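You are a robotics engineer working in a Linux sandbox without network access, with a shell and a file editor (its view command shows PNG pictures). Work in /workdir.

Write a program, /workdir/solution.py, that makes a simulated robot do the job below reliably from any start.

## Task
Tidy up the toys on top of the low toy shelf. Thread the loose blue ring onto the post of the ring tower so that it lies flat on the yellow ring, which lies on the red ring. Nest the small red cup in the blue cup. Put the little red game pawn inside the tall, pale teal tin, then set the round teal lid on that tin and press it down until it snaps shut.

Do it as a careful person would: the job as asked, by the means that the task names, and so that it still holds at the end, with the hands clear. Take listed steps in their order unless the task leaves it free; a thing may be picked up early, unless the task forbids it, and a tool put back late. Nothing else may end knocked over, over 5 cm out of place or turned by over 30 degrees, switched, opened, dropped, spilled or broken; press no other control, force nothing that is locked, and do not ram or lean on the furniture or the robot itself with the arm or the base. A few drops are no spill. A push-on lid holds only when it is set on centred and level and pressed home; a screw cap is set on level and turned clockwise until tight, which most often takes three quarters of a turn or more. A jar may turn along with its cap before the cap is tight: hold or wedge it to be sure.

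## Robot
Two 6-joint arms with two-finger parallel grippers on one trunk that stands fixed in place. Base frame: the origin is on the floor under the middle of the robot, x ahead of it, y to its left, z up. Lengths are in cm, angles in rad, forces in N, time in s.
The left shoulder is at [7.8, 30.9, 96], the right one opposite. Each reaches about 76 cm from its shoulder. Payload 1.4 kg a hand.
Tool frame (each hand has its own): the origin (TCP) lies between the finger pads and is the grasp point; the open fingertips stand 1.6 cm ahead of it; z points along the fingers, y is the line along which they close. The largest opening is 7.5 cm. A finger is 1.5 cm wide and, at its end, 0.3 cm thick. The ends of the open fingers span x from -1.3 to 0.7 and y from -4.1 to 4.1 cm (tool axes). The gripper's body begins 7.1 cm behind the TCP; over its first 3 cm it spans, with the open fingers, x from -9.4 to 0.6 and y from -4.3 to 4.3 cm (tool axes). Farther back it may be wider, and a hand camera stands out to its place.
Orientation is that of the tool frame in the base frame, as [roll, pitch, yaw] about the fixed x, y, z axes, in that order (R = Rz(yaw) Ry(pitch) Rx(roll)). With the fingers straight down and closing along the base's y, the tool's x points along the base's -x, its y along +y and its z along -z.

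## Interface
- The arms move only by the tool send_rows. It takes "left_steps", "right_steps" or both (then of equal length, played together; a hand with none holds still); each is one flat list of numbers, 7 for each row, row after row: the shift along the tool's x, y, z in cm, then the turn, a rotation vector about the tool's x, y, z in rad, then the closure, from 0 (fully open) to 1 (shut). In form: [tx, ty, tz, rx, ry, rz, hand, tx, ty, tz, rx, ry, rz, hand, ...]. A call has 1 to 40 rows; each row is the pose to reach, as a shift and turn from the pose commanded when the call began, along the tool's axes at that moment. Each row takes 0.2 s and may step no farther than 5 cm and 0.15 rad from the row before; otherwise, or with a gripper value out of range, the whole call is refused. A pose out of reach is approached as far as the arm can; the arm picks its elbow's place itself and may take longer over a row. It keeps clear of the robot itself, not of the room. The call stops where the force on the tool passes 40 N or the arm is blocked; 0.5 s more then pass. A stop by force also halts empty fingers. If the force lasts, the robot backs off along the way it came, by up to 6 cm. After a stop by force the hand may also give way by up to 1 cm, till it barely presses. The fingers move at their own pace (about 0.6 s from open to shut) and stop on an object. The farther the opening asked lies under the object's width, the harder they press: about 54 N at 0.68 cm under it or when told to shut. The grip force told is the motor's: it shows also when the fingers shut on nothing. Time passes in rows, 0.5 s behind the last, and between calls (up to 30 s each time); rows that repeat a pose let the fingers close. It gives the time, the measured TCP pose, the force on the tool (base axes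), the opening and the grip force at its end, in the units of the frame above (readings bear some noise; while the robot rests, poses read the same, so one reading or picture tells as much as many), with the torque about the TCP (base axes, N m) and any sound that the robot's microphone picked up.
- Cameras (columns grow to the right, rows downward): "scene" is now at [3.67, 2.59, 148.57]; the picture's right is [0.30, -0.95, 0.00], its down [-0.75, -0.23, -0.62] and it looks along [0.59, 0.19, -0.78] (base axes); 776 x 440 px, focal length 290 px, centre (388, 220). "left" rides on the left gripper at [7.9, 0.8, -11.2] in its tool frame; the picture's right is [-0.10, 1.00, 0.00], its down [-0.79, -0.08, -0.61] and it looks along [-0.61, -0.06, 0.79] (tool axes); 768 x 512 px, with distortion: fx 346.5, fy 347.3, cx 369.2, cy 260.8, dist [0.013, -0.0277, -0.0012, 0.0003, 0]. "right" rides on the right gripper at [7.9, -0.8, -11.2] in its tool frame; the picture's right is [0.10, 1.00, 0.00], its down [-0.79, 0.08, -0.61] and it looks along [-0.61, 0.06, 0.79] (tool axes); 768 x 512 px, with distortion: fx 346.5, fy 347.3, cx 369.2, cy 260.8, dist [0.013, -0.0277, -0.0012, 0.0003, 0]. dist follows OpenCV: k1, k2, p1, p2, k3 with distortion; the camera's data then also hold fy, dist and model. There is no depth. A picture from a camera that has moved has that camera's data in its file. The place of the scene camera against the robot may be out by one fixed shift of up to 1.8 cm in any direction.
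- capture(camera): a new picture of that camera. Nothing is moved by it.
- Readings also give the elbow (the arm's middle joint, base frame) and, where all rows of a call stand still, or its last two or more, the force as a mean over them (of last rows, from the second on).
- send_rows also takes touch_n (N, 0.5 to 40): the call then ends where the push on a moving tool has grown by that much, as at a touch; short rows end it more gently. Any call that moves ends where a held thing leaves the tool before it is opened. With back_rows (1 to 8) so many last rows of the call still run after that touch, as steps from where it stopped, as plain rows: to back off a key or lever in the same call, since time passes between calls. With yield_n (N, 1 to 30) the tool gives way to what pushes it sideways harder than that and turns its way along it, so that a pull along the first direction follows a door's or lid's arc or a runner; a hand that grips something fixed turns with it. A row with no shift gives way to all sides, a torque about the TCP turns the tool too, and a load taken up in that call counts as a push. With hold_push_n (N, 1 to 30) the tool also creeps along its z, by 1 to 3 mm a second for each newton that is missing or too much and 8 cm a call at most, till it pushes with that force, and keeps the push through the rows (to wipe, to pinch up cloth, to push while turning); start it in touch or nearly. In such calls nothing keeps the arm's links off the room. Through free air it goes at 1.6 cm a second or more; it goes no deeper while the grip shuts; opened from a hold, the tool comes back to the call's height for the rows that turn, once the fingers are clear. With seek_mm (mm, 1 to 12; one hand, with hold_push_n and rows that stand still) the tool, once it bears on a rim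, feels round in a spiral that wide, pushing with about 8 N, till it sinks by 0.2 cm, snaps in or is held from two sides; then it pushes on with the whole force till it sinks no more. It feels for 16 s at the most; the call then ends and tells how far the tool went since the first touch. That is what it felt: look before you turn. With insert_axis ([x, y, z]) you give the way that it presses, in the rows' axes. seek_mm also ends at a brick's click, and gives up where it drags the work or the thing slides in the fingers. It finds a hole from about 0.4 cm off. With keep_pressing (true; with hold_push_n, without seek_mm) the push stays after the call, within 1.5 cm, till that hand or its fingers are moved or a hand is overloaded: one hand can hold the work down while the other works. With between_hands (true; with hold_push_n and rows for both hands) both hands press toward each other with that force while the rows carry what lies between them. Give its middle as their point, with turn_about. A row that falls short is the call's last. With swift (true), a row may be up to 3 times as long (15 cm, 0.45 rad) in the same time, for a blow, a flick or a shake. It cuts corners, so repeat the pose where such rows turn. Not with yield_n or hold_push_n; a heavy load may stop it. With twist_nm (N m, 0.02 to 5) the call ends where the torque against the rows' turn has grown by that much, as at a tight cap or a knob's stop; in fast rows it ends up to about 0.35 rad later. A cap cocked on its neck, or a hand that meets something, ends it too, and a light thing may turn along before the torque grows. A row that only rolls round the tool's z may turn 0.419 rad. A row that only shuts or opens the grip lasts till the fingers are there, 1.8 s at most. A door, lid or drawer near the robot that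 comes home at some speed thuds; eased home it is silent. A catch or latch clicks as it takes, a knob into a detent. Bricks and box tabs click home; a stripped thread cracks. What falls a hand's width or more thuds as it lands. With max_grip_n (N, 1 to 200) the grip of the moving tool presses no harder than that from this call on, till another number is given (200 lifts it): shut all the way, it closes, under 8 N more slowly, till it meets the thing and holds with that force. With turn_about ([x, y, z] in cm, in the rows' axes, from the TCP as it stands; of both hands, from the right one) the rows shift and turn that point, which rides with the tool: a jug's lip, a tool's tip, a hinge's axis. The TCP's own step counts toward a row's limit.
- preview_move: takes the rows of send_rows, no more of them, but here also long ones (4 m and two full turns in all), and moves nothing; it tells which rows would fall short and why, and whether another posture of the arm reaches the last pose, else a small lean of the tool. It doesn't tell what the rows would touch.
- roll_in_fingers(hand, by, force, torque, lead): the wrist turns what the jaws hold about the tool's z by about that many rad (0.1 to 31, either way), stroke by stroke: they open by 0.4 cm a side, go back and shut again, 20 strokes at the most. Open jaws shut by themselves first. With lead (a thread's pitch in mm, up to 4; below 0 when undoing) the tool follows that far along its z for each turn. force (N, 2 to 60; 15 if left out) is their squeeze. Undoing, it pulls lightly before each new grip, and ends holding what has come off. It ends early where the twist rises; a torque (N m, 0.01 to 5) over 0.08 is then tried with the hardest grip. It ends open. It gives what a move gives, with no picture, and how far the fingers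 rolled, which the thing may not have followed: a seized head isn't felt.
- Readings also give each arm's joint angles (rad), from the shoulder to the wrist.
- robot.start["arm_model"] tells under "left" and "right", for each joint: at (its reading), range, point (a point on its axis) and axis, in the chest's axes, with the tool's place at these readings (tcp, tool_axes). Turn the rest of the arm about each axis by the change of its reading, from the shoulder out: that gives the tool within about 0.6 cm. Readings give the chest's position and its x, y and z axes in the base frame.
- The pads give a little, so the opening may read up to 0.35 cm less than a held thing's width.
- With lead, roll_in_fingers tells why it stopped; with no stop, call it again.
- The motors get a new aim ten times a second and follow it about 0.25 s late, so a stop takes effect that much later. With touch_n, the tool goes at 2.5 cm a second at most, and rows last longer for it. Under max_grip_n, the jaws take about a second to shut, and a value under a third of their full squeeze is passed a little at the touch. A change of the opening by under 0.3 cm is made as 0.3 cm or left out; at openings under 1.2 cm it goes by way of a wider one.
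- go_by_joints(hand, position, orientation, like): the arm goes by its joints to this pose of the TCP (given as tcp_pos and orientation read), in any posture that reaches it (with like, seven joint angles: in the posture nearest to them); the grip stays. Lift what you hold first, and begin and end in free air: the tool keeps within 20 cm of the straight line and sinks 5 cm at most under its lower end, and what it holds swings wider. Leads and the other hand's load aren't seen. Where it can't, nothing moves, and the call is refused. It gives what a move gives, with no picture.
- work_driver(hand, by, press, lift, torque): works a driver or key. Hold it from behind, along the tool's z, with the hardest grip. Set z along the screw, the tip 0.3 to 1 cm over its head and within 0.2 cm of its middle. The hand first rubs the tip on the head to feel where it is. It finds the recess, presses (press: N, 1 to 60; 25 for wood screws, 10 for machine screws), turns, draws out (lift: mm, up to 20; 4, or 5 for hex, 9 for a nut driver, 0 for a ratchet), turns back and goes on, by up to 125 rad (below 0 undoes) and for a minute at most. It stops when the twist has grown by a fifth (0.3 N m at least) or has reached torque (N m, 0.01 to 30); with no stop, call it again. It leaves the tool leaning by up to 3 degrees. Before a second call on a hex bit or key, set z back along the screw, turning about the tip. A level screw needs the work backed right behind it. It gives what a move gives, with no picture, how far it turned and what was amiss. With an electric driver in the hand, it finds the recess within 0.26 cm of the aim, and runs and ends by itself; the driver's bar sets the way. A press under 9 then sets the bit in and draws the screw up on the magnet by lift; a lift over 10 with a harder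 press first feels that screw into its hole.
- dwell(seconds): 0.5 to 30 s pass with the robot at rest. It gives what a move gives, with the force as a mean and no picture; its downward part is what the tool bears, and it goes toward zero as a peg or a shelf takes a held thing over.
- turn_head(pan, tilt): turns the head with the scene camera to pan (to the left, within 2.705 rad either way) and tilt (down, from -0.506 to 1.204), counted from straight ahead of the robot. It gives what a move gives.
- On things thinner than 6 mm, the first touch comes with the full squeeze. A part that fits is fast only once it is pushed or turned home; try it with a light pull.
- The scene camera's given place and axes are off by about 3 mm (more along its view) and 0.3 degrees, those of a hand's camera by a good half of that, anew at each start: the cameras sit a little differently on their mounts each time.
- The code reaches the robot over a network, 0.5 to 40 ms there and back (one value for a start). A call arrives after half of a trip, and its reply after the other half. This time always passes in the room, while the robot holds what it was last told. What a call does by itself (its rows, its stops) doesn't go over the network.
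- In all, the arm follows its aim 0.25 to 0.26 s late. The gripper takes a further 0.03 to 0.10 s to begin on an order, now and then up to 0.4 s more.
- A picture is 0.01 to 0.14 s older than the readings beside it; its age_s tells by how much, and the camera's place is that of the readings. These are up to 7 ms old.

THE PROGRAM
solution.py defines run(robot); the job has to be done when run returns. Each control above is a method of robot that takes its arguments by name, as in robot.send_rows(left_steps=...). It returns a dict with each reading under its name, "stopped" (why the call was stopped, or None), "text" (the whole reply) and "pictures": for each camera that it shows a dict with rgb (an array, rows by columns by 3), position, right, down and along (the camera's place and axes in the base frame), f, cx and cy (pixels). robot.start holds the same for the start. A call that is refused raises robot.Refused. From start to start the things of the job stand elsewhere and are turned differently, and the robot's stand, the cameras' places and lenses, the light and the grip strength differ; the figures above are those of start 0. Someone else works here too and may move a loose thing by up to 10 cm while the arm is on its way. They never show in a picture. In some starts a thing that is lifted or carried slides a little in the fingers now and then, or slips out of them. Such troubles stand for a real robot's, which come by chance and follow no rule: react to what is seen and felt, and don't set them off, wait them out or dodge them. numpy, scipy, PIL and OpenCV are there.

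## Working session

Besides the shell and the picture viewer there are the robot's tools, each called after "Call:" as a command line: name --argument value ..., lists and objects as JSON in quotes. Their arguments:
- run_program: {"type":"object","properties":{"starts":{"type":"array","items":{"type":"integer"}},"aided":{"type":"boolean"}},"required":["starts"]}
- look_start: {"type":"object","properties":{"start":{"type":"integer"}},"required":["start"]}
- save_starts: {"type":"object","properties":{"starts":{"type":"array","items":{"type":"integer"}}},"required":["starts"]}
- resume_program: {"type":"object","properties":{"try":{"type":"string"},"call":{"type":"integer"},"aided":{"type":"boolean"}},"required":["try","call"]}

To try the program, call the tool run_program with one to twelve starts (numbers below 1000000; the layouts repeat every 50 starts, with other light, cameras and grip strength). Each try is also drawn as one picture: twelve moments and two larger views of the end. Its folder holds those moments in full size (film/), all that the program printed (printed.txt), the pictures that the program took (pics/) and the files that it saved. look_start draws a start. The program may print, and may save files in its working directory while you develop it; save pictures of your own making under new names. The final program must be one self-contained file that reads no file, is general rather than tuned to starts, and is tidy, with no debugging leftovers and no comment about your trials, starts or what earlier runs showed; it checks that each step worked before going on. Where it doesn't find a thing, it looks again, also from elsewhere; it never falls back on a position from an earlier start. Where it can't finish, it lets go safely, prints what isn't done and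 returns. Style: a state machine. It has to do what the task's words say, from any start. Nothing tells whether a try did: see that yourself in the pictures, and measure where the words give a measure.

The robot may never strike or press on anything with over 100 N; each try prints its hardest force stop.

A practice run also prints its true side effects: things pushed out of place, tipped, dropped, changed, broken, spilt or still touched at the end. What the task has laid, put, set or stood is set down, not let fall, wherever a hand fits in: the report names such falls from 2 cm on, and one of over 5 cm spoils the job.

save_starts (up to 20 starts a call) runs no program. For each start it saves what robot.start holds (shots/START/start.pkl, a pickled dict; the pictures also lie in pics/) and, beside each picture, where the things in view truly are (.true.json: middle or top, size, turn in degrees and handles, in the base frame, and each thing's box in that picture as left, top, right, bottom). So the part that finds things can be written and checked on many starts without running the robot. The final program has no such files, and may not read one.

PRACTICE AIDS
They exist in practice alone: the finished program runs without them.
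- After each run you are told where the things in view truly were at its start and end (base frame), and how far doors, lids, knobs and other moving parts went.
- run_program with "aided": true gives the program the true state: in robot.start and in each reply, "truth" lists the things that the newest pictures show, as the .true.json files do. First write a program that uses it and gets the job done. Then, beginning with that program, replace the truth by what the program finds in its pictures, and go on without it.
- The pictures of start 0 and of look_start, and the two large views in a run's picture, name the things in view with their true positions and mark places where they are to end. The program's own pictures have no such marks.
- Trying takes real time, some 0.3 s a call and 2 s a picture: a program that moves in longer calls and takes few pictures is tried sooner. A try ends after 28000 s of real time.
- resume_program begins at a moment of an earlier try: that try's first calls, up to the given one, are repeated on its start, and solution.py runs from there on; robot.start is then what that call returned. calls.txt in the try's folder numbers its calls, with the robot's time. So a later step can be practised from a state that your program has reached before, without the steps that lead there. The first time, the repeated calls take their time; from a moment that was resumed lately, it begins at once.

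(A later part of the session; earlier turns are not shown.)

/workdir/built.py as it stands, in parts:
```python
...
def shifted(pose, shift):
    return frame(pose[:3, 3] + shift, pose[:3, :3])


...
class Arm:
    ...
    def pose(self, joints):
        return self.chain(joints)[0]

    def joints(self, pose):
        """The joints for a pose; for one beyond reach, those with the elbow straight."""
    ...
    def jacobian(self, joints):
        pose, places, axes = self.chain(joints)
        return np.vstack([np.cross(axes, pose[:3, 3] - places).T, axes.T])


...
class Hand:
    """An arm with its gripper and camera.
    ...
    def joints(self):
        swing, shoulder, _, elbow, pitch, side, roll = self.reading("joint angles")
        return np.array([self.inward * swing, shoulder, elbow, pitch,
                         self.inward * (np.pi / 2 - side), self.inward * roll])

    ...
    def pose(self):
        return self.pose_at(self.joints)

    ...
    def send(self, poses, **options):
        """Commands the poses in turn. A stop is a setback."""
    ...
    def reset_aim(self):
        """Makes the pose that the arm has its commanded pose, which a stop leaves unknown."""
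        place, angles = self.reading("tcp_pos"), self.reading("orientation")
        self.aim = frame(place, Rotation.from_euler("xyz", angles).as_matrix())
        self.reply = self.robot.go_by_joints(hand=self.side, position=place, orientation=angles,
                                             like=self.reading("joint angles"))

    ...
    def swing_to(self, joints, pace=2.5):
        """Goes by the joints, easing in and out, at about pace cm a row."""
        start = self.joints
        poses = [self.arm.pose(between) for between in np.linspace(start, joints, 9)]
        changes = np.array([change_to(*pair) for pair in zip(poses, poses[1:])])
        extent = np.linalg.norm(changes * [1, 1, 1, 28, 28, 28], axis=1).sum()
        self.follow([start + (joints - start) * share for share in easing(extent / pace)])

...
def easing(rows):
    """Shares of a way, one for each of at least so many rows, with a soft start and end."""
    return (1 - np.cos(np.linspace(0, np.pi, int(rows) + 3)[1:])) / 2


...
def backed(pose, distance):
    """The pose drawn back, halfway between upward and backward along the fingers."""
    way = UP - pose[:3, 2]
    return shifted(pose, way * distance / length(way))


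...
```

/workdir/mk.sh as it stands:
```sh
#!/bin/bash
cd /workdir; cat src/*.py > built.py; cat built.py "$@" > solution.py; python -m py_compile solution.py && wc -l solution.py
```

```bash
cd /workdir; cat src/e_hand_shape.py src/f_hand.py
```

```text
# ----------------------------------------------------------------------------- the robot's shape

FULL_OPENING = 7.5
# Cuts through a finger in the tool frame: z, least x, greatest x, thickness.
FINGER_CUTS = [(1.6, -0.4, 0.6, 0.3), (1.0, -1.2, 0.6, 0.4), (-1.05, -3.0, 0.6, 0.85),
               (-4.3, -6.8, 0.6, 2.3), (-5.3, -9.3, 0.6, 2.8), (-7.1, -9.4, 0.6, 2.8)]
# Edges of an open finger that its camera sees, as lines through points in the tool frame.
FINGER_EDGES = [[(0.6, 4.1, 1.2), (0.6, 4.49, -0.95), (0.6, 6.0, -4.65)],
                [(-4.0, 3.94, -2.2), (-2.0, 3.8, -0.1), (-1.4, 3.79, 0.6)]]


def gripper_pieces(opening):
    """Convex pieces, by their corners in the tool frame, that make up fingers and slides."""
    pieces = [box_corners((-9.4, 0.6), (-4.4, 4.4), (-5.8, -8.6))]
    for side in (-1, 1):
        cuts = [box_corners((low, high), side * (opening / 2 + np.array([0, thick])), [z])
                for z, low, high, thick in FINGER_CUTS]
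        pieces += [np.vstack(pair) for pair in zip(cuts, cuts[1:])]
    return pieces


@cache
def finger_points(opening):
    """Points on the fingers' outer faces, in the tool frame."""
    cuts = np.array(FINGER_CUTS[::-1]).T
    points = []
    for z in np.arange(1.6, -5.9, -0.5):
        low, high, thick = (np.interp(z, cuts[0], column) for column in cuts[1:])
        points += [(x, side * (opening / 2 + thick), z) for side in (-1, 1)
                   for x in np.linspace(low, high, int(high - low) + 2)]
    return np.array(points)


# Balls (x, y, z, radius) in the tool frame that take in the gripper's body and its camera.
BODY_BALLS = np.array(
    [(x, y, -6.6, 0.5) for x in np.linspace(-8.9, 0.1, 10) for y in np.linspace(-3.9, 3.9, 9)]
    + [(x, y, -9.0, 1.2) for x in np.linspace(-8.2, -0.6, 4) for y in (-3.2, 0, 3.2)]
    + [(x, 0, -12.0, 1.4) for x in (0.0, 2.0, 4.0, 6.0)]
    + [(8.5, y, -12.0, 2.3) for y in (-0.8, 0.8)]
    + [(-4.4, 0, z, 3.4) for z in (-11.0, -14.0)])


class Arm:
    """Kinematics. The joints are swing, shoulder, elbow, wrist pitch, wrist side and roll."""
    SHOULDER_OUT, UPPER, FORE, FORE_BEND, WRIST, HAND, TCP_ASIDE = 2.0, 26.4, 25.22, 0.2402, 7.4, 16.63, 4.4
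    LOW = np.array([-2.0, -1.53, 0.36, -1.53, -1.53, -2.05])
    HIGH = np.array([2.0, 2.05, 3.05, 1.53, 1.53, 2.05])

    def __init__(self, start, side):
        points = np.array(start["arm_model"][side]["point"]) + start["chest position"]
        self.base = np.r_[points[0, :2], points[1, 2]]

    def chain(self, joints):
        """The tool's pose, the joints' places and their axes."""
        swing, shoulder, elbow, pitch, side, roll = joints
        out = np.array([np.cos(swing), np.sin(swing), 0])
        aside = np.array([-out[1], out[0], 0])

        def leaning(angle):
            return np.sin(angle) * out + np.cos(angle) * UP

        link, under = leaning(shoulder + elbow + pitch), leaning(shoulder + elbow + pitch + np.pi / 2)
        places = np.cumsum([self.base, self.SHOULDER_OUT * out, self.UPPER * leaning(shoulder),
                            self.FORE * leaning(shoulder + elbow - self.FORE_BEND),
                            self.WRIST * link, np.zeros(3)], axis=0)
        z = np.cos(side) * link + np.sin(side) * aside
        across = np.cos(side) * aside - np.sin(side) * link
        x = np.cos(roll) * under + np.sin(roll) * across
        y = np.cos(roll) * across - np.sin(roll) * under
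        pose = frame(places[5] + self.HAND * z + self.TCP_ASIDE * x, np.column_stack([x, y, z]))
        return pose, places, np.array([UP, aside, aside, aside, -under, z])

    def pose(self, joints):
        return self.chain(joints)[0]

    def joints(self, pose):
        """The joints for a pose; for one beyond reach, those with the elbow straight."""
        x, _, z, place = pose[:3].T
        wrist = place - self.HAND * z - self.TCP_ASIDE * x - self.base
        swing = np.arctan2(wrist[1], wrist[0])
        out = np.array([np.cos(swing), np.sin(swing), 0])
        aside = np.array([-out[1], out[0], 0])
        side, lean = np.arcsin(z @ aside), np.arctan2(z @ out, z[2]) % (2 * np.pi)
        link, under = np.sin(lean) * out + np.cos(lean) * UP, np.cos(lean) * out - np.sin(lean) * UP
        roll = np.arctan2(x @ (np.cos(side) * aside - np.sin(side) * link), x @ under)
        far = wrist @ out - self.SHOULDER_OUT - self.WRIST * np.sin(lean)
        high = wrist[2] - self.WRIST * np.cos(lean)
        cosine = (far ** 2 + high ** 2 - self.UPPER ** 2 - self.FORE ** 2) / (2 * self.UPPER * self.FORE)
        bend = np.arccos(np.clip(cosine, -1, 1))
        shoulder = np.arctan2(far, high) - np.arctan2(self.FORE * np.sin(bend),
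                                                      self.UPPER + self.FORE * np.cos(bend))
        elbow = bend + self.FORE_BEND
        return np.array([swing, shoulder, elbow, lean - shoulder - elbow, side, roll])

    def leeway(self, joints):
        """How far the joints are from their limits."""
        return float(np.minimum(joints - self.LOW, self.HIGH - joints).min())

    def link_balls(self, joints):
        """Balls (x, y, z, radius) that take in the forearm and the wrist."""
        _, places, axes = self.chain(joints)
        middles = [(places[2] + places[3]) / 2, places[3], places[4], places[4] + 6.5 * axes[4]]
        return np.c_[middles, [4.0, 5.0, 4.5, 5.0]]

    def jacobian(self, joints):
        pose, places, axes = self.chain(joints)
        return np.vstack([np.cross(axes, pose[:3, 3] - places).T, axes.T])


def tool_axes(tilt, heading):
    """Fingers down, then leaning by tilt toward the heading; they close along a level line."""
    return turn(heading * UP) @ turn([0, -tilt, 0]) @ np.diag([-1.0, 1.0, -1.0])



# ----------------------------------------------------------------------------- a hand

FRICTION_LAG = np.array([0.004, 0.012, 0.011, 0.009, 0.005, 0.005])
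BACKLASH = np.array([0.0017, 0.0006, 0.0003, 0.0004, 0.0009, 0.0005])
WOBBLE = spread(0.2, 0.2, 0.005, 0.005)


class Setback(Exception):
    """A step has not worked out."""


class Hand:
    """An arm with its gripper and camera.

    The tool's true pose follows from the joints' readings and twelve errors: an offset for each
    joint and a change of the pose as a whole. A Kalman filter learns them from the pictures.
    """

    def __init__(self, robot, side):
        self.robot, self.side, self.reply = robot, side, robot.start
        self.arm = Arm(robot.start, side)
        self.inward = 1 if side == "right" else -1
        self.aim = self.arm.pose(self.joints)
        self.mount = inverse(self.aim) @ View(robot.start["pictures"][side]).pose
        self.way = np.ones(6)
        self.lag = {1: FRICTION_LAG, -1: -FRICTION_LAG}
        self.opening = FULL_OPENING
        self.errors = np.zeros(12)
        slopes = self.arm.jacobian([0, 0.3, 1.6, 1.0, 0, 0])[:3]
        offsets = np.linalg.inv(np.eye(6) / 0.07 ** 2 + slopes.T @ slopes / 0.8 ** 2)
        self.doubt = block_diag(offsets, spread(1.5, 0.3, 0.004, 0.008))
        self.has_looked = False

    # ---- where it is

    def reading(self, name):
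        return self.reply[f"{self.side}_{name}"]

    @property
    def joints(self):
        swing, shoulder, _, elbow, pitch, side, roll = self.reading("joint angles")
        return np.array([self.inward * swing, shoulder, elbow, pitch,
                         self.inward * (np.pi / 2 - side), self.inward * roll])

    @property
    def offsets(self):
        return self.errors[:6] - BACKLASH * self.way

    def pose_at(self, joints):
        return nudged(self.arm.pose(joints + self.offsets), self.errors[6:])

    @property
    def pose(self):
        return self.pose_at(self.joints)

    def joints_for(self, pose):
        return self.arm.joints(nudged(pose, -self.errors[6:])) - self.offsets

    def leeway(self, pose):
        joints = self.joints_for(pose)
        return min(self.arm.leeway(joints), self.arm.leeway(joints + self.offsets))

    def error_slopes(self):
        return np.c_[self.arm.jacobian(self.joints + self.offsets), np.eye(6)]

    def pose_doubt(self):
        return self.error_slopes() @ self.doubt @ self.error_slopes().T

    def learn(self, pose, doubt):
        """Takes in the tool's pose as a picture has shown it."""
        gain = self.doubt @ self.error_slopes().T @ np.linalg.inv(self.pose_doubt())
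        self.doubt = self.doubt + gain @ (doubt - self.pose_doubt()) @ gain.T
        self.errors += gain @ change_to(pose, self.pose)
        self.errors[6:] += change_to(pose, self.pose)
        self.has_looked = True

    # ---- its camera

    def view(self):
        view = View(self.robot.capture(camera=self.side)["pictures"][self.side])
        view.pose = self.pose @ self.mount
        if not self.has_looked:
            self.find_fingers(view)
        for piece in gripper_pieces(self.reading("gripper_width")):
            view.paint(view.blind, carry(self.pose, piece), margin=6)
        return view

    def find_fingers(self, view):
        """Corrects the camera's place on the gripper by the edges of the open fingers."""
        tool, total = self.pose, np.zeros(3)
        for reach in (16, 10, 6, 4):
            rows, misses = [], []
            for edge, side in ((edge, side) for edge in FINGER_EDGES for side in (-1, 1)):
                line = np.vstack([np.linspace(*ends, 8, endpoint=False) for ends in zip(edge, edge[1:])])
                points = carry(tool, line * [1, side, 1])
                pixels = view.project(points)
                normals = np.gradient(pixels, axis=0)[:, ::-1] * [side, -side]
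                normals /= np.linalg.norm(normals, axis=1)[:, None]
                offsets = find_edges(view, "dark", pixels, normals, reach)
                rows.extend(-pixel_slopes(view, points, normals)[np.isfinite(offsets)])
                misses.extend(offsets[np.isfinite(offsets)])
            step, _ = robust_step(np.reshape(rows, (-1, 3)), np.array(misses), np.eye(3) / 0.15 ** 2,
                                  total, reach)
            total += step
            view.pose = shifted(view.pose, step)
        self.mount = inverse(tool) @ view.pose

    # ---- its moves

    def send(self, poses, **options):
        """Commands the poses in turn. A stop is a setback."""
        steps = []
        for start, end in zip([self.aim, *poses], poses):
            change = change_to(end, start)
            count = int(max(length(change[:3]) / 4.5, length(change[3:]) / 0.13)) + 1
            steps += [nudged(start, change * (k + 1) / count) for k in range(count)]
        for first in range(0, len(steps), 40):
            rows = []
            for pose in steps[first:first + 40]:
                local = inverse(self.aim) @ pose
                rows += [*local[:3, 3], *turn_vector(local[:3, :3]), 1 - self.opening / FULL_OPENING]
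            self.reply = self.robot.send_rows(**{f"{self.side}_steps": list(map(float, rows))}, **options)
            self.aim = pose
            if stop := self.reply["stopped"]:
                self.reset_aim()
                raise Setback(f"the {self.side} arm was stopped: {stop}")

    def reset_aim(self):
        """Makes the pose that the arm has its commanded pose, which a stop leaves unknown."""
        place, angles = self.reading("tcp_pos"), self.reading("orientation")
        self.aim = frame(place, Rotation.from_euler("xyz", angles).as_matrix())
        self.reply = self.robot.go_by_joints(hand=self.side, position=place, orientation=angles,
                                             like=self.reading("joint angles"))

    def follow(self, path, in_touch=False):
        """Takes the joints along the path, each led by the lag that its friction causes."""
        start = last = self.joints
        aim, driven, poses = self.arm.joints(self.aim), np.zeros(6, bool), []
        for joints in path:
            moving = np.abs(joints - last) > 0.0012
            driven |= moving
            self.way = np.where(moving, np.sign(joints - last), self.way)
            last = np.where(moving, joints, last)
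            aim = np.where(driven, joints + np.where(self.way > 0, self.lag[1], self.lag[-1]), aim)
            poses.append(self.arm.pose(np.clip(aim, Arm.LOW - 0.03, Arm.HIGH)))
        self.doubt[6:, 6:] += WOBBLE * np.clip(np.abs(last - start).max() / 0.3, 0.1, 1)
        self.send([*poses, poses[-1]])
        if not in_touch:
            lag = np.clip(aim - self.joints, -2.5 * FRICTION_LAG, 2.5 * FRICTION_LAG)
            for way in (1, -1):
                self.lag[way] = np.where(driven & (self.way == way), lag, self.lag[way])

    def swing_to(self, joints, pace=2.5):
        """Goes by the joints, easing in and out, at about pace cm a row."""
        start = self.joints
        poses = [self.arm.pose(between) for between in np.linspace(start, joints, 9)]
        changes = np.array([change_to(*pair) for pair in zip(poses, poses[1:])])
        extent = np.linalg.norm(changes * [1, 1, 1, 28, 28, 28], axis=1).sum()
        self.follow([start + (joints - start) * share for share in easing(extent / pace)])

    def slide_to(self, pose, pace=0.8, in_touch=False):
        """Goes along a straight line, easing in and out, at about pace cm a row."""
        start = self.pose
        change = change_to(pose, start)
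        extent = length(change * [1, 1, 1, 15, 15, 15])
        self.follow([np.clip(self.joints_for(nudged(start, change * share)), Arm.LOW, Arm.HIGH)
                     for share in easing(extent / pace)], in_touch)

    def settle_at(self, pose, aside=0.15, up=0.25):
        """Slides to the pose, then makes up for what friction has left of the way."""
        for _ in range(4):
            miss = change_to(pose, self.pose)
            if length(miss[:2]) < aside and abs(miss[2]) < up and length(miss[3:]) < 0.02:
                return
            self.slide_to(pose)

    def set_fingers(self, opening, force=30):
        self.opening = opening
        self.send([self.aim] * 2, max_grip_n=force)


def easing(rows):
    """Shares of a way, one for each of at least so many rows, with a soft start and end."""
    return (1 - np.cos(np.linspace(0, np.pi, int(rows) + 3)[1:])) / 2
```

```bash
cd /workdir; cat src/g_plan.py src/h_tidier.py; cat hooks.py
```

```text
# ----------------------------------------------------------------------------- planning

PARKED = np.array([-0.6, -0.35, 1.85, 1.4, 0, 0])
OVERLOOKING = np.array([0.45, -0.1, 1.95, 0.95, 0, 0])
TILTS = np.radians(np.arange(10, 63, 4))
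HEADINGS = np.radians([0, -12, 12, -25, 25, -40, 40, -60, 60])
STAND_OFF = 7.0
HOVER = 1.5


@dataclass(frozen=True)
class Job:
    """The thing is gripped at grip_height, where it is so wide, bite cm behind the fingertips.

    Its foot has to pass the target's rim and go down to the seat. A target's wall, given by its
    radius, may keep the fingers from taking it all the way.
    """
    wording: str
    thing: str
    target: str
    width: float
    grip_height: float
    bite: float
    force: float
    rim: float
    seat: float
    wall: float = 0.0

    @property
    def opening(self):
        return min(self.width + 2.4, FULL_OPENING)

    @property
    def release_opening(self):
        return min(self.width + 1.2, FULL_OPENING)

    def grip(self, tilt):
        """The thing's pose in the tool frame when a tool that leans by tilt takes it."""
        axes = tool_axes(tilt, 0).T
        pad = np.array([0.1 - 0.42 * self.bite, 0, 1.6 - 0.91 * self.bite])
        return frame(pad - self.grip_height * axes[:, 2], axes)


RING = Job("thread the blue ring onto the post", "ring", "tower",
           width=6.4, grip_height=1.45, bite=0.9, force=25, rim=12.0, seat=5.2)
CUP = Job("nest the red cup in the blue cup", "red cup", "blue cup",
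          width=5.1, grip_height=3.95, bite=0.9, force=15, rim=4.2, seat=0.5, wall=2.85)
PAWN = Job("put the pawn in the tin", "pawn", "tin",
           width=1.4, grip_height=3.45, bite=0.6, force=20, rim=12.8, seat=0.4, wall=4.92)
LID = Job("press the lid onto the tin", "lid", "tin",
          width=2.46, grip_height=3.0, bite=1.3, force=45, rim=12.8, seat=12.8)
JOBS = (RING, CUP, PAWN, LID)


def tool_for(grip, foot, heading):
    """The tool's pose that has the gripped thing upright with its foot at that place."""
    axes = tool_axes(0, heading)
    axes = turn_onto(axes @ grip[:3, 2], UP) @ axes
    return frame(foot - axes @ grip[:3, 3], axes)


def backed(pose, distance):
    """The pose drawn back, halfway between upward and backward along the fingers."""
    way = UP - pose[:3, 2]
    return shifted(pose, way * distance / length(way))


@dataclass
class Stance:
    """How a hand stands at a place: its heading, and the thing's foot from that place."""
    merit: float
    heading: float = 0.0
    foot: np.ndarray = None


class Planner:
    """Finds poses and ways for a hand that keep clear of the shelf, the wall and the things."""

    def __init__(self, shelf, hand):
        self.shelf, self.hand = shelf, hand

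    def gaps(self, path, opening, load=None, near=()):
        """The least gap at each of the joint positions. load has points in the tool frame.

        Fingers and load may touch the things named near, and then the shelf as well.
        """
        hand = self.hand
        tips = finger_points(round(opening, 1))
        tips = tips if load is None else np.vstack([tips, load])
        local = np.vstack([np.c_[tips, np.zeros(len(tips))], BODY_BALLS])
        balls = np.array([np.vstack([np.c_[carry(hand.pose_at(joints), local[:, :3]), local[:, 3]],
                                     hand.arm.link_balls(joints + hand.offsets) + [*hand.errors[6:9], 0]])
                          for joints in path])
        points, spared = balls[..., :3], np.where(np.arange(balls.shape[1]) < len(tips), 100.0, 0)
        gaps = np.minimum(self.shelf.back - points[..., 0], points[..., 2] - SHELF_TOP + spared * bool(near))
        for thing in self.shelf.things.values():
            close = np.hypot(*(points[..., :2] - thing.place[:2]).T).T < thing.radius + 9
            distances = thing.distance(points[close]) + (spared * close)[close] * (thing.name in near)
            gaps[close] = np.minimum(gaps[close], distances)
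        return (gaps - balls[..., 3]).min(axis=1)

    def merit(self, poses, thing, opening, load=None):
        """How good a row of poses at the thing is. The last one is to give a view of it."""
        leeway = min(map(self.hand.leeway, poses))
        if leeway < 0.04:
            return -np.inf
        gap = self.gaps(map(self.hand.joints_for, poses), opening, load, near=[thing.name]).min()
        others = [other for other in self.shelf.things.values() if other is not thing]
        covered = hidden((poses[-1] @ self.hand.mount)[:3, 3], thing.points, others).mean()
        return min(gap, 2.0) + 2 * min(gap - 0.8, 0) + 5 * min(leeway, 0.35) - 3 * covered

    def headings(self, place):
        """Headings to try at a place, each with its cost."""
        x, y, _ = place - self.hand.arm.base
        return [(np.arctan2(y, x) + heading, 0.4 * abs(heading)) for heading in HEADINGS]

    def pick_stance(self, job, grip):
        thing, best = self.shelf.things[job.thing], Stance(-np.inf)
        for heading, cost in self.headings(thing.place):
            if 3.75 - cost > best.merit:
                pose = tool_for(grip, thing.place, heading)
                poses = [backed(pose, distance) for distance in (0, STAND_OFF / 2, STAND_OFF)]
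                stance = Stance(self.merit(poses, thing, job.opening) - cost, heading)
                best = max(best, stance, key=lambda stance: stance.merit)
        return best

    def place_stance(self, job, grip):
        target, best = self.shelf.things[job.target], Stance(-np.inf)
        load = Thing(job.thing, grip).points
        for heading, cost in self.headings(target.place):
            for ahead in (-1.2, 0, 1.2, 2.4) if job is PAWN else (0,):
                foot = ahead * np.array([np.cos(heading), np.sin(heading), 0])
                foot[2] = self.lowest_foot(job, tool_for(grip, foot, heading))
                fall = 0.8 * (foot[2] - job.seat - 2.5) * (job is PAWN)
                if 3.75 - cost - fall > best.merit:
                    pose = tool_for(grip, target.place + foot, heading)
                    hover = shifted(pose, UP * (job.rim + HOVER - foot[2]))
                    poses = [hover] if job is PAWN else [pose, hover]
                    merit = self.merit(poses, target, job.release_opening, load) - cost - fall
                    if self.hand.leeway(pose) > 0.04 and merit > best.merit:
                        best = Stance(merit, heading, foot)
        return best

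    @staticmethod
    def lowest_foot(job, pose):
        """How low the foot can go in the target, for a tool's pose that has it at the target's foot."""
        if not job.wall:
            return job.seat
        fingers = finger_points(job.release_opening)
        balls = np.vstack([np.c_[fingers, np.zeros(len(fingers))], BODY_BALLS])
        points = carry(pose, balls[:, :3])
        over_wall = np.abs(np.hypot(points[:, 0], points[:, 1]) - job.wall) < balls[:, 3] + 0.7
        return max(job.seat, (job.rim + 0.3 - points[:, 2] + balls[:, 3])[over_wall].max(initial=0))

    def retreats(self, joints):
        """Ways, as lists of joint positions, that lead from a place into free air."""
        pose = self.hand.pose_at(joints)
        poses = [backed(pose, 6), backed(pose, 12), backed(pose, 18), shifted(pose, 11 * UP)]
        raised = [np.clip(self.hand.joints_for(pose), Arm.LOW + 0.05, Arm.HIGH - 0.05) for pose in poses]
        folded = np.r_[joints[0], PARKED[1:]]
        return [[], *([joints] for joints in raised), [folded], [raised[1], folded]]

    def route(self, goal, load=None):
        """The joint positions by which the hand gets to the goal on the shortest clear way."""
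        start, opening = self.hand.joints, self.hand.opening
        routes = [np.array([start, *out, *back[::-1], goal])
                  for out in self.retreats(start) for back in self.retreats(goal)]
        ends = self.gaps([start, goal], opening, load)
        shortfalls = []
        routes.sort(key=lambda route: np.linalg.norm(np.diff(route, axis=0), axis=1).sum() + 0.1 * len(route))
        for route in routes:
            path = np.vstack([np.linspace(a, b, int(length(b - a) / 0.06) + 2) for a, b in zip(route, route[1:])])
            from_ends = np.linalg.norm(path[:, None] - [start, goal], axis=2)
            wanted = np.minimum((ends - 0.2 + 6 * from_ends).min(axis=1), 2.5)
            shortfalls.append((wanted - self.gaps(path, opening, load)).max())
            if shortfalls[-1] < 0:
                break
        if min(shortfalls) > 1.5:
            raise Setback(f"the {self.hand.side} hand has no clear way")
        return routes[np.argmin(shortfalls)][1:]


@dataclass
class Plan:
    merit: float
    hand: Hand
    grip: np.ndarray
    heading: float


def plan_job(shelf, hands, job):
    """The hand, grip and heading with which the thing is best taken and put away."""
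    plans = []
    for hand in hands:
        planner = Planner(shelf, hand)
        for tilt in TILTS:
            grip = job.grip(tilt)
            pick = planner.pick_stance(job, grip)
            if pick.merit > -1:
                merit = pick.merit + planner.place_stance(job, grip).merit - abs(tilt - 0.4)
                plans.append(Plan(merit, hand, grip, pick.heading))
    best = max(plans, key=lambda plan: plan.merit, default=None)
    if best is None or best.merit < 0:
        raise Setback("no hand can get at the toys")
    return best


# ----------------------------------------------------------------------------- the state machine

HEAD_POSES = [(0.0, 1.0), (0.3, 0.85), (-0.3, 1.15)]
STANDING = spread(0.4, 0.02, 0.002, 0.001)
IN_FINGERS = spread(0.4, 0.4, 0.08, 0.001)
MOST_SETBACKS = 6


class State(Enum):
    SURVEY = auto()
    CHOOSE = auto()
    REACH = auto()
    GRASP = auto()
    CARRY = auto()
    LOWER = auto()
    PRESS = auto()
    RELEASE = auto()
    CHECK = auto()
    RECOVER = auto()
    DONE = auto()


class Tidier:
    """Each state is a method that returns the next state, or raises a Setback."""

    def __init__(self, robot):
        self.robot = robot
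        self.hands = [Hand(robot, side) for side in ("left", "right")]
        self.hand = self.hands[0]
        self.shelf = None
        self.job = self.plan = self.stance = None
        self.grip = None
        self.done, self.setbacks = set(), Counter()

    def run(self):
        state = State.SURVEY
        while state is not State.DONE:
            try:
                state = getattr(self, state.name.lower())()
            except (Setback, self.robot.Refused) as setback:
                print(f"{state.name}: {setback}")
                self.setbacks[self.job] += 1
                state = State.RECOVER if self.setbacks[self.job] < 2 * MOST_SETBACKS else State.DONE
        for job in JOBS:
            print(f"{'Done' if job in self.done else 'NOT done'}: {job.wording}")

    # ---- seeing

    def look(self, *needed):
        """Takes a picture with the working hand and updates its pose, its grip and the things."""
        hand, shelf = self.hand, self.shelf
        view = hand.view()
        shelf.balance(view, hand.side)
        leans = [0] if hand.has_looked else [0, -0.07, 0.07]
        fit, things, camera = max((self.fit_hand_view(view, [a, b, 0]) for a in leans for b in leans),
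                                  key=lambda outcome: outcome[0].confirmed)
        gone = [name for name, match in fit.matches.items()
                if name in shelf.things and match.expected > 20 and match.share < 0.35]
        if gone:
            view.pose = camera if fit.confirmed > 60 else hand.pose @ hand.mount
            before = {name: shelf.things[name] for name in gone}
            shelf.search(view, gone)
            lost = {name: before[name] for name in gone if name not in shelf.things}
            fit, things, camera = self.fit_hand_view(view, change_to(view.pose, hand.pose @ hand.mount)[3:])
            shelf.things.update(lost)
        seen = {name for name, match in fit.matches.items() if match.confirmed > 10 and match.share > 0.35}
        for thing in things:
            if thing.name in seen and thing.name in shelf.things:
                shelf.things[thing.name] = thing
            elif thing.name in seen:
                self.grip = hand.mount @ inverse(camera) @ thing.pose
        if seen & set(shelf.things):
            hand.learn(camera @ inverse(hand.mount), fit.doubt)
        for name in needed:
            if name not in seen:
                raise Setback(f"the {name} does not show where it should be")

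    def fit_hand_view(self, view, lean):
        """Fits copies of the things to a hand's view, starting with the tool turned by lean."""
        hand = self.hand
        tool = nudged(hand.pose, np.r_[0, 0, 0, lean])
        view.pose = tool @ hand.mount
        things = [replace(thing) for thing in self.shelf.things.values() if thing.name != "plant"]
        doubts = {thing.name: STANDING if hand.has_looked else ON_SHELF / 4 for thing in things}
        held = None
        if self.grip is not None:
            held = Thing(self.job.thing, tool @ self.grip)
            things.append(held)
            doubts[held.name] = IN_FINGERS
        reaches = (24, 16, 10, 6, 4, 3, 3) if hand.has_looked else (40, 30, 20, 12, 8, 5, 3, 3)
        return fit_view(view, things, doubts, reaches, hand.pose_doubt(), tool[:3, 3], held), things, view.pose

    def look_from_head(self, pan, tilt):
        """Takes a scene picture and searches it for the toys that are not where they were."""
        self.robot.turn_head(pan=pan, tilt=tilt)
        view = View(self.robot.capture(camera="scene")["pictures"]["scene"])
        self.shelf = shelf = self.shelf or Shelf(view)
        shelf.balance(view, "scene")
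        if "plant" not in shelf.things:
            shelf.find_plant(view)
        things = [replace(thing) for thing in shelf.things.values() if thing.name != "plant"]
        fit = fit_view(view, things, {thing.name: STANDING for thing in things}, (8, 5, 3, 3),
                       spread(1.5, 1.5, 0.007, 0.007), view.pose[:3, 3])
        kept = {name for name, match in fit.matches.items() if match.share > 0.5}
        shelf.search(view, [name for name in self.toys_out() if name not in kept])

    def toys_out(self):
        return [name for name in TOYS if name not in {job.thing for job in self.done}]

    def missing(self):
        return [name for name in self.toys_out() if name not in self.shelf.things]

    # ---- moving

    @property
    def planner(self):
        return Planner(self.shelf, self.hand)

    def travel(self, joints):
        load = None if self.grip is None else Thing(self.job.thing, self.grip).points
        for stop in self.planner.route(joints, load):
            self.hand.swing_to(stop, pace=2.5 if load is None else 1.6)

    def park(self):
        parked = PARKED * [self.hand.inward, 1, 1, 1, 1, 1]
        if np.abs(self.hand.joints - parked).max() > 0.1:
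            self.travel(parked)

    def pick_pose(self):
        return tool_for(self.plan.grip, self.shelf.things[self.job.thing].place, self.plan.heading)

    def place_pose(self, height):
        """The tool's pose that has the held thing's foot so high above the target's foot."""
        foot = self.shelf.things[self.job.target].place + [*self.stance.foot[:2], height]
        return tool_for(self.grip, foot, self.stance.heading)

    def check_grip(self):
        if not -0.7 < self.hand.reading("gripper_width") - self.job.width < 0.4:
            raise Setback(f"the fingers do not hold the {self.job.thing} "
                          f"(opening {self.hand.reading('gripper_width')} cm)")

    # ---- the states

    def survey(self):
        """With the arms out of the way, finds the toys."""
        if self.shelf is None:
            for hand in self.hands:
                hand.reset_aim()
                hand.swing_to(np.r_[hand.joints[0], PARKED[1:]])
                hand.swing_to(PARKED * [hand.inward, 1, 1, 1, 1, 1])
        else:
            self.park()
        for head_pose in HEAD_POSES:
            self.look_from_head(*head_pose)
            if not self.missing():
                break
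        for self.hand in self.hands:
            if not self.hand.has_looked:
                self.travel(OVERLOOKING * [self.hand.inward, 1, 1, 1, 1, 1])
                self.look()
                self.park()
        return State.CHOOSE

    def choose(self):
        """Plans the next job that is still to do."""
        left = [job for job in JOBS if job not in self.done and self.setbacks[job] < MOST_SETBACKS
                and (job is not LID or PAWN in self.done)]
        if not left:
            return State.DONE
        self.job = left[0]
        for name in (self.job.thing, self.job.target):
            if name not in self.shelf.things:
                raise Setback(f"the {name} is not to be found")
        self.plan = plan_job(self.shelf, self.hands, self.job)
        self.hand = self.plan.hand
        return State.REACH

    def reach(self):
        """Brings the open fingers round the thing, looking at it on the way."""
        hand, name = self.hand, self.job.thing
        planned = self.shelf.things[name].place
        hand.set_fingers(self.job.opening)
        self.travel(hand.joints_for(backed(self.pick_pose(), STAND_OFF)))
        for distance in (2.5, 0, 0):
            self.look(name)
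            if length(self.shelf.things[name].place - planned) > 2:
                raise Setback(f"the {name} has been moved")
            hand.settle_at(backed(self.pick_pose(), distance))
        return State.GRASP

    def grasp(self):
        """Shuts the fingers on the thing and lifts it."""
        hand, job = self.hand, self.job
        hand.set_fingers(0, job.force)
        self.check_grip()
        self.grip = inverse(hand.pose) @ self.shelf.things.pop(job.thing).pose
        self.grip[1, 3] = 0
        hand.slide_to(backed(shifted(hand.pose, UP), 3))
        self.check_grip()
        self.look(job.thing)
        return State.CARRY

    def carry(self):
        """Takes the thing to above its target and lines it up there."""
        hand, job = self.hand, self.job
        self.stance = self.planner.place_stance(job, self.grip)
        if self.stance.merit < 0:
            raise Setback(f"the hand cannot get to the {job.target}")
        planned = self.shelf.things[job.target].place
        hover = self.place_pose(job.rim + HOVER)
        self.travel(hand.joints_for(shifted(hover, UP - 4 * hover[:3, 2])))
        for _ in range(2):
            self.check_grip()
            self.look(job.thing, job.target)
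            if length(self.shelf.things[job.target].place - planned) > 2:
                return State.CARRY
            hand.settle_at(self.place_pose(job.rim + HOVER))
        return State.LOWER

    def lower(self):
        """Lowers the thing past the target's rim, and on as far as the fingers can go."""
        hand, job = self.hand, self.job
        self.look(job.thing, job.target)
        hand.settle_at(self.place_pose(job.rim + 0.6), aside=0.1)
        self.look(job.thing, job.target)
        hand.settle_at(self.place_pose(job.rim + 0.6), aside=0.1)
        lowest = self.stance.foot[2]
        if job is LID:
            return State.PRESS
        for height in np.linspace(job.rim, lowest, int((job.rim - lowest) / 2) + 2)[1:]:
            hand.slide_to(self.place_pose(height), pace=0.5, in_touch=True)
            if change_to(hand.pose, self.place_pose(height))[2] > 0.9:
                raise Setback(f"the {job.thing} does not go down")
        self.check_grip()
        return State.RELEASE

    def press(self):
        return State.DONE

    def release(self):
        """Opens the fingers and draws them away."""
        hand, job = self.hand, self.job
        hover = self.place_pose(job.rim + HOVER)
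        foot = (hand.pose @ self.grip)[:3, 3]
        hand.set_fingers(job.release_opening)
        self.grip = None
        self.shelf.things[job.thing] = Thing(job.thing, frame([*foot[:2], SHELF_TOP + job.seat]))
        hand.slide_to(hover if job is not RING else shifted(hand.pose, 3 * UP))
        hand.slide_to(backed(hand.pose, 5))
        return State.CHECK

    def check(self):
        """Makes sure that the thing is where it belongs."""
        job = self.job
        if job is PAWN:
            del self.shelf.things[job.thing]
            self.look()
        else:
            self.look()
            self.shelf.join(job.thing, job.target)
        self.done.add(job)
        return State.SURVEY

    def recover(self):
        return State.DONE


def run(robot):
    Tidier(robot).run()


# ---- development hooks
import pickle, sys
np.set_printoptions(precision=2, suppress=True, linewidth=200)
_NAMES={('tower ring',6.4):'ring',('ring tower',11.0):'tower',('stacking cup',5.2):'red cup',('stacking cup',6.0):'blue cup',('game pawn',2.6):'pawn',('tea caddy',10.0):'tin',('tea caddy lid',10.4):'lid'}
_LOG=open('log.txt','w'); _DATA=[]; _T=[0.0]; _TRUTH={}; _LAST={}
def _log(*a): print('%6.1f'%_T[0],*a,file=_LOG,flush=True)
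class _Robot:
    def __init__(s,r): s._r=r; s.start=r.start; s.Refused=r.Refused
    def __getattr__(s,n):
        f=getattr(s._r,n)
        def call(**k):
            rep=f(**k); _T[0]=rep.get('t',_T[0]); _LAST['rep']=rep
            if rep.get('pictures'): _LAST['pic']=list(rep['pictures'].values())[0]
            for t in rep.get('truth') or []:
                nm=_NAMES.get((t['name'],t['size'][0]))
                if nm and 'centre' in t: _TRUTH[nm]=np.r_[t['centre'][:2],t['foot_top_z'][0],t['tilt']]
            extra={a:b for a,b in rep.items() if 'sound' in a or 'heard' in a}
            if rep.get('stopped') or extra: _log('   !',n,rep.get('stopped'),extra)
            return rep
        return call
def _wrap(cls,name,after):
    f=getattr(cls,name)
    def g(self,*a,**k):
        try: r=f(self,*a,**k)
        except Exception as e:
            after(self,a,k,e); raise
        after(self,a,k,r); return r
    setattr(cls,name,g)
def _after_look(s,a,k,r):
    h=s.hand; fit,things,view=_LAST['fit']; n=len(_DATA)
    _DATA.append(dict(t=_T[0],pic={**_LAST['pic'],'rgb':cv2.imencode('.jpg',np.asarray(_LAST['pic']['rgb']),[1,97])[1]},cam=view.pose,things=[(t.name,t.pose,[(p.look,p.profile) for p in t.parts]) for t in things],tool=h.pose,opening=h.reading('gripper_width'),truth=dict(_TRUTH),gain=s.shelf.gains[h.side],job=s.job and s.job.thing,held=s.grip is not None))
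    _log('  look',n,h.side,'d',fit.change[:3],np.degrees(fit.change[3:]).round(1),' '.join('%s:%d/%d'%(n,m.confirmed,m.expected) for n,m in fit.matches.items() if m.expected))
    if s.job:
        j=s.job; tg=s.shelf.things.get(j.target); th=Thing(j.thing,h.pose@s.grip) if s.grip is not None else s.shelf.things.get(j.thing)
        if th and tg:
            _log('       rel',th.place-tg.place,'lean',np.degrees(th.axis[:2]).round(1),'grip',(inverse(h.pose)@th.pose)[:3,3],'true',_TRUTH[j.thing]-_TRUTH[j.target] if j.thing in _TRUTH and j.target in _TRUTH else '')
def _after_fit(s,a,k,r):
    if not isinstance(r,Exception):
        if s.hand.has_looked or _LAST.get('fitpic') is not a[0] or r[0].confirmed>_LAST['fit'][0].confirmed:
            import copy; _LAST['fit']=(r[0],r[1],copy.copy(a[0])); _LAST['fitpic']=a[0]
_wrap(Tidier,'look',_after_look); _wrap(Tidier,'fit_hand_view',_after_fit)
_wrap(Tidier,'look_from_head',lambda s,a,k,r:_log('  head',{n:t.place.round(1).tolist() for n,t in s.shelf.things.items()}))
_wrap(Hand,'slide_to',lambda s,a,k,r:_log('    slide miss',change_to(s.pose,a[0])[:3],np.degrees(change_to(s.pose,a[0])[3:]).round(1),'F',s.reading('ft_force'),'w',s.reading('gripper_width')))
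_wrap(Hand,'swing_to',lambda s,a,k,r:_log('    swing',s.side,s.pose[:3,3],'miss',change_to(s.pose,s.pose_at(a[0]))[:3],'w',s.reading('gripper_width')))
_wrap(Hand,'set_fingers',lambda s,a,k,r:_log('    fingers',a,s.reading('gripper_width'),s.reading('grasp_force')))
def _after_state(nm):
    def f(s,a,k,r):
        _log(nm.upper(),'->',r)
        if nm=='choose' and s.plan: _log('  plan',s.job.thing,s.plan.hand.side,'tilt %.0f head %.0f merit %.1f'%(np.degrees(np.arccos(-s.plan.grip[2,2])),np.degrees(s.plan.heading),s.plan.merit))
        if nm=='carry' and s.stance: _log('  stance',s.stance)
    return f
for _s in State:
    if _s is not State.DONE: _wrap(Tidier,_s.name.lower(),_after_state(_s.name.lower()))
_run=run
def run(robot):
    try: _run(_Robot(robot))
    finally: pickle.dump(_DATA,open('data.pkl','wb'))
```

```bash
cd /workdir; cat e5.py e6.py; ls runs; tail -20 runs/008_start8/calls.txt; cat ov.py | head -50
```

```text
def run(robot):
    import pickle
    np.set_printoptions(precision=2,suppress=True,linewidth=200)
    h=Hand.__new__(Hand); h.robot=robot; h.side='right'; h.inward=1; h.reply=robot.dwell(seconds=0.5); h.opening=0
    h.arm=Arm.__new__(Arm); h.arm.base=np.array([6,-30,96.01]); h.reset_aim()
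    K=np.array([80,80,80,20,10,10.]); q0=h.joints; J=h.arm.jacobian(q0); log=[]
    def show(c=None):
        c=robot.capture(camera='right'); print([(t['centre'],t['tilt'],t['foot_top_z'],{k:v for k,v in t.items() if k not in('centre','tilt','foot_top_z','name','size','yaw','handles')}) for t in c['truth'] if 'caddy' in t['name'] and 'centre' in t])
    keys=set(h.reply)
    for F in (3,6,9,12,15,18,21,10,0,-3,-6):
        aim=q0+J[:3].T@[0,0,-F]/100/K
        a0=h.arm.joints(h.aim)
        try: h.send([h.arm.pose(a) for a in np.linspace(a0,aim,4)[1:]]+[h.arm.pose(aim)]*2)
        except Setback as e: print(e); break
        r=h.reply
        print(F,change_to(h.arm.pose(h.joints),h.arm.pose(q0))[:3],change_to(h.aim,h.arm.pose(h.joints))[:3],r['right_ft_force'],{k:v for k,v in r.items() if k not in keys},[l for l in r['text'].split('\n') if not l.startswith(('left','right','chest','head','t:'))])
        if F in (0,-3,-6): show()

def run(robot):
    import pickle
    h=Hand(robot,'right'); h.reset_aim(); log=[]
    def step(aim,rows=1):
        a0=h.arm.joints(h.aim)
        h.send([h.arm.pose(a) for a in np.linspace(a0,aim,rows+1)[1:]]+[h.arm.pose(aim)]); log.append((aim.copy(),h.joints))
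    for q in ([0.45,0.75,1.2,0.5,0,0],[0.3,0.35,1.9,0.3,0.1,0.1]):
        q=np.array(q); h.swing_to(q); aim=h.arm.joints(h.aim); log.append((aim.copy(),h.joints))
        for d,n in ((0.002,10),(-0.002,26),(0.002,26),(-0.006,10),(0.006,10)):
            for i in range(n): aim=aim+d*np.array([.5,1,-1,1,.6,.6]); step(aim)
        for d in (-0.06,0.06,-0.06,0.06,-0.1,0.1,-0.04,0.04):
            aim=aim+d*np.array([.5,1,-1,1,.6,.6]); step(aim,4)
    pickle.dump(log,open('log.pkl','wb'))
002_start1
004_start8
005_start8
006_start29
007_start0
007_start1
007_start10
007_start12
007_start13
007_start14
007_start22
007_start29
007_start3
007_start35
007_start38
007_start5
008_start8
009_start8
010_start8
011_start17
011_start3
138 212.7 s send_rows
139 217.8 s send_rows
140 217.9 s capture
141 220.1 s send_rows
142 221.2 s send_rows
143 221.2 s capture
144 223.0 s send_rows
145 223.0 s capture
146 224.8 s send_rows
147 226.7 s send_rows
148 226.8 s capture
149 229.2 s send_rows
150 232.5 s send_rows
151 232.5 s capture
152 234.7 s send_rows
153 234.8 s capture
154 235.9 s send_rows
155 236.0 s capture
156 237.4 s send_rows
157 237.4 s capture
from dev import *
import sys
def load(run,i):
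    d=pickle.load(open(glob.glob(f'runs/{run}*/data.pkl')[0],'rb'))[i]
    pic=dict(d['pic']); pic['rgb']=cv2.imdecode(pic['rgb'],1); v=View(pic); v.pose=d['cam']; v.image=v.image*d['gain']
    things=[Thing(n,p,[Part(*x) for x in parts]) for n,p,parts in d['things']]
    for p in gripper_pieces(d['opening']): v.paint(v.blind,carry(d['tool'],p),6)
    return d,v,things
if __name__=='__main__':
    ims=[]
    for i in map(int,sys.argv[2:]):
        d,v,things=load(sys.argv[1],i); im=draw(v,things,scale=1); ims.append(im[:400,60:700].copy())
    mont(ims,2 if len(ims)<5 else 3,'v/ov.png',1.2 if len(ims)<5 else 0.95,labels=sys.argv[2:])
```

```bash
cd /workdir; cat > e7.py <<'E'

def run(robot):
    import pickle
    h=Hand(robot,'right'); h.reset_aim(); log=[]; rng=np.random.default_rng(0)
    for qi,q in enumerate(([0.45,0.75,1.2,0.5,0,0],[0.3,0.35,1.9,0.3,0.1,0.1])):
        q=np.array(q); h.swing_to(q); P=h.arm.pose(q)
        for mode in ('up1','up3','kick1','kick2','kickbig','eased','small1'):
            for i in range(7):
                G=shifted(P,rng.uniform(-.3,.3,3)); g=h.arm.joints(G)
                sg=np.array([1,-1,-1,-1,1,1.])
                if mode=='up1': b=h.arm.joints(backed(G,2)); sh=[1]
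                if mode=='up3': b=h.arm.joints(backed(G,2)); sh=[1/3,2/3,1]
                if mode=='kick1': b=g+sg*[.012,.035,.035,.035,.02,.02]; sh=[1]
                if mode=='kick2': b=g+sg*[.012,.035,.035,.035,.02,.02]; sh=[.5,1]
                if mode=='kickbig': b=g+sg*[.02,.04,.05,.06,.03,.03]; sh=[1]
                if mode=='small1': b=g+sg*[.01,.03,.02,.02,.015,.015]; sh=[1]
                if mode=='eased': b=h.arm.joints(backed(G,3)); sh=easing(3)
                h.send([h.arm.pose(b)]*2); q0=h.joints
                h.send([h.arm.pose(b+(g-b)*s) for s in sh]+[G])
                log.append((qi,mode,g,q0,h.joints,h.arm.jacobian(g)))
    pickle.dump(log,open('log.pkl','wb'))
E
./mk.sh e7.py
```

```text
1306 solution.py
```

Call:
run_program --starts '[3,17]' --aided true

```text
start 3: the program ran to its end; ended at 212 s after 199 calls; force stops 0; side effects: none; picture: runs/012_start3/film.png
truly, at the start (base frame, cm): tower ring middle [45.7, 18.8, 70.9], turned -92.0 degrees; tower ring middle [55.8, 22.0, 74.3], turned -180.0 degrees; stacking cup middle [63.8, 6.1, 72.0], turned 57.0 degrees; stacking cup top [49.5, -9.9, 70.5], turned -129.0 degrees; game pawn middle [40.8, -9.5, 72.1], turned 77.0 degrees; tea caddy middle [61.3, -5.1, 76.4], turned -87.0 degrees; stacking cup middle [49.5, -9.9, 72.1], turned -129.0 degrees; tower ring middle [55.8, 22.0, 72.5], turned -180.0 degrees; ring tower middle [55.8, 22.0, 76.0], turned -180.0 degrees
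truly, at the end (base frame, cm): tower ring middle [45.7, 18.8, 70.9], turned -92.0 degrees; tower ring middle [55.8, 22.0, 74.3], turned -180.0 degrees; stacking cup middle [63.8, 6.1, 72.0], turned 57.0 degrees; stacking cup top [49.5, -9.9, 70.5], turned -129.0 degrees; game pawn middle [40.8, -9.5, 72.1], turned 77.0 degrees; tea caddy middle [55.9, -2.0, 76.4], turned -86.0 degrees; stacking cup middle [49.5, -9.9, 72.1], turned -129.0 degrees; tea caddy lid middle [58.8, -22.0, 71.7], turned -180.0 degrees; tower ring middle [55.8, 22.0, 72.5], turned -180.0 degrees; ring tower middle [55.8, 22.0, 76.0], turned -180.0 degrees; yellow paint bottle middle [47.3, -9.4, 45.3], turned -91.0 degrees; green paint bottle middle [42.4, -16.7, 45.3], turned -91.0 degrees

start 17: the program ran to its end; ended at 213 s after 199 calls; force stops 0; side effects: none; picture: runs/012_start17/film.png
truly, at the start (base frame, cm): tower ring middle [42.6, 11.9, 70.9], turned 165.0 degrees; tower ring middle [56.1, 27.0, 74.3], turned 180.0 degrees; stacking cup middle [56.9, 13.5, 72.0], turned 13.0 degrees; stacking cup top [44.1, -1.3, 70.5], turned -16.0 degrees; game pawn middle [41.6, -15.4, 72.1], turned -39.0 degrees; tea caddy middle [62.7, -0.4, 76.4], turned 3.0 degrees; stacking cup middle [44.1, -1.3, 72.1], turned -16.0 degrees; leafy plant middle [50.3, 59.8, 85.2], turned 180.0 degrees
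truly, at the end (base frame, cm): tower ring middle [42.6, 11.9, 70.9], turned 165.0 degrees; tower ring middle [56.1, 27.0, 74.3], turned 180.0 degrees; stacking cup middle [56.9, 13.5, 72.0], turned 13.0 degrees; stacking cup top [44.1, -1.3, 70.5], turned -16.0 degrees; game pawn middle [41.6, -15.4, 72.1], turned -39.0 degrees; tea caddy middle [62.3, 5.2, 76.4], turned 4.0 degrees; tea caddy lid middle [59.1, -17.0, 71.7], turned 180.0 degrees; stacking cup middle [44.1, -1.3, 72.1], turned -16.0 degrees; leafy plant middle [50.3, 59.8, 85.2], turned 180.0 degrees; white paint bottle middle [47.3, -19.1, 45.3], turned -88.0 degrees; green paint bottle middle [42.4, -11.8, 45.3], turned -91.0 degrees
```

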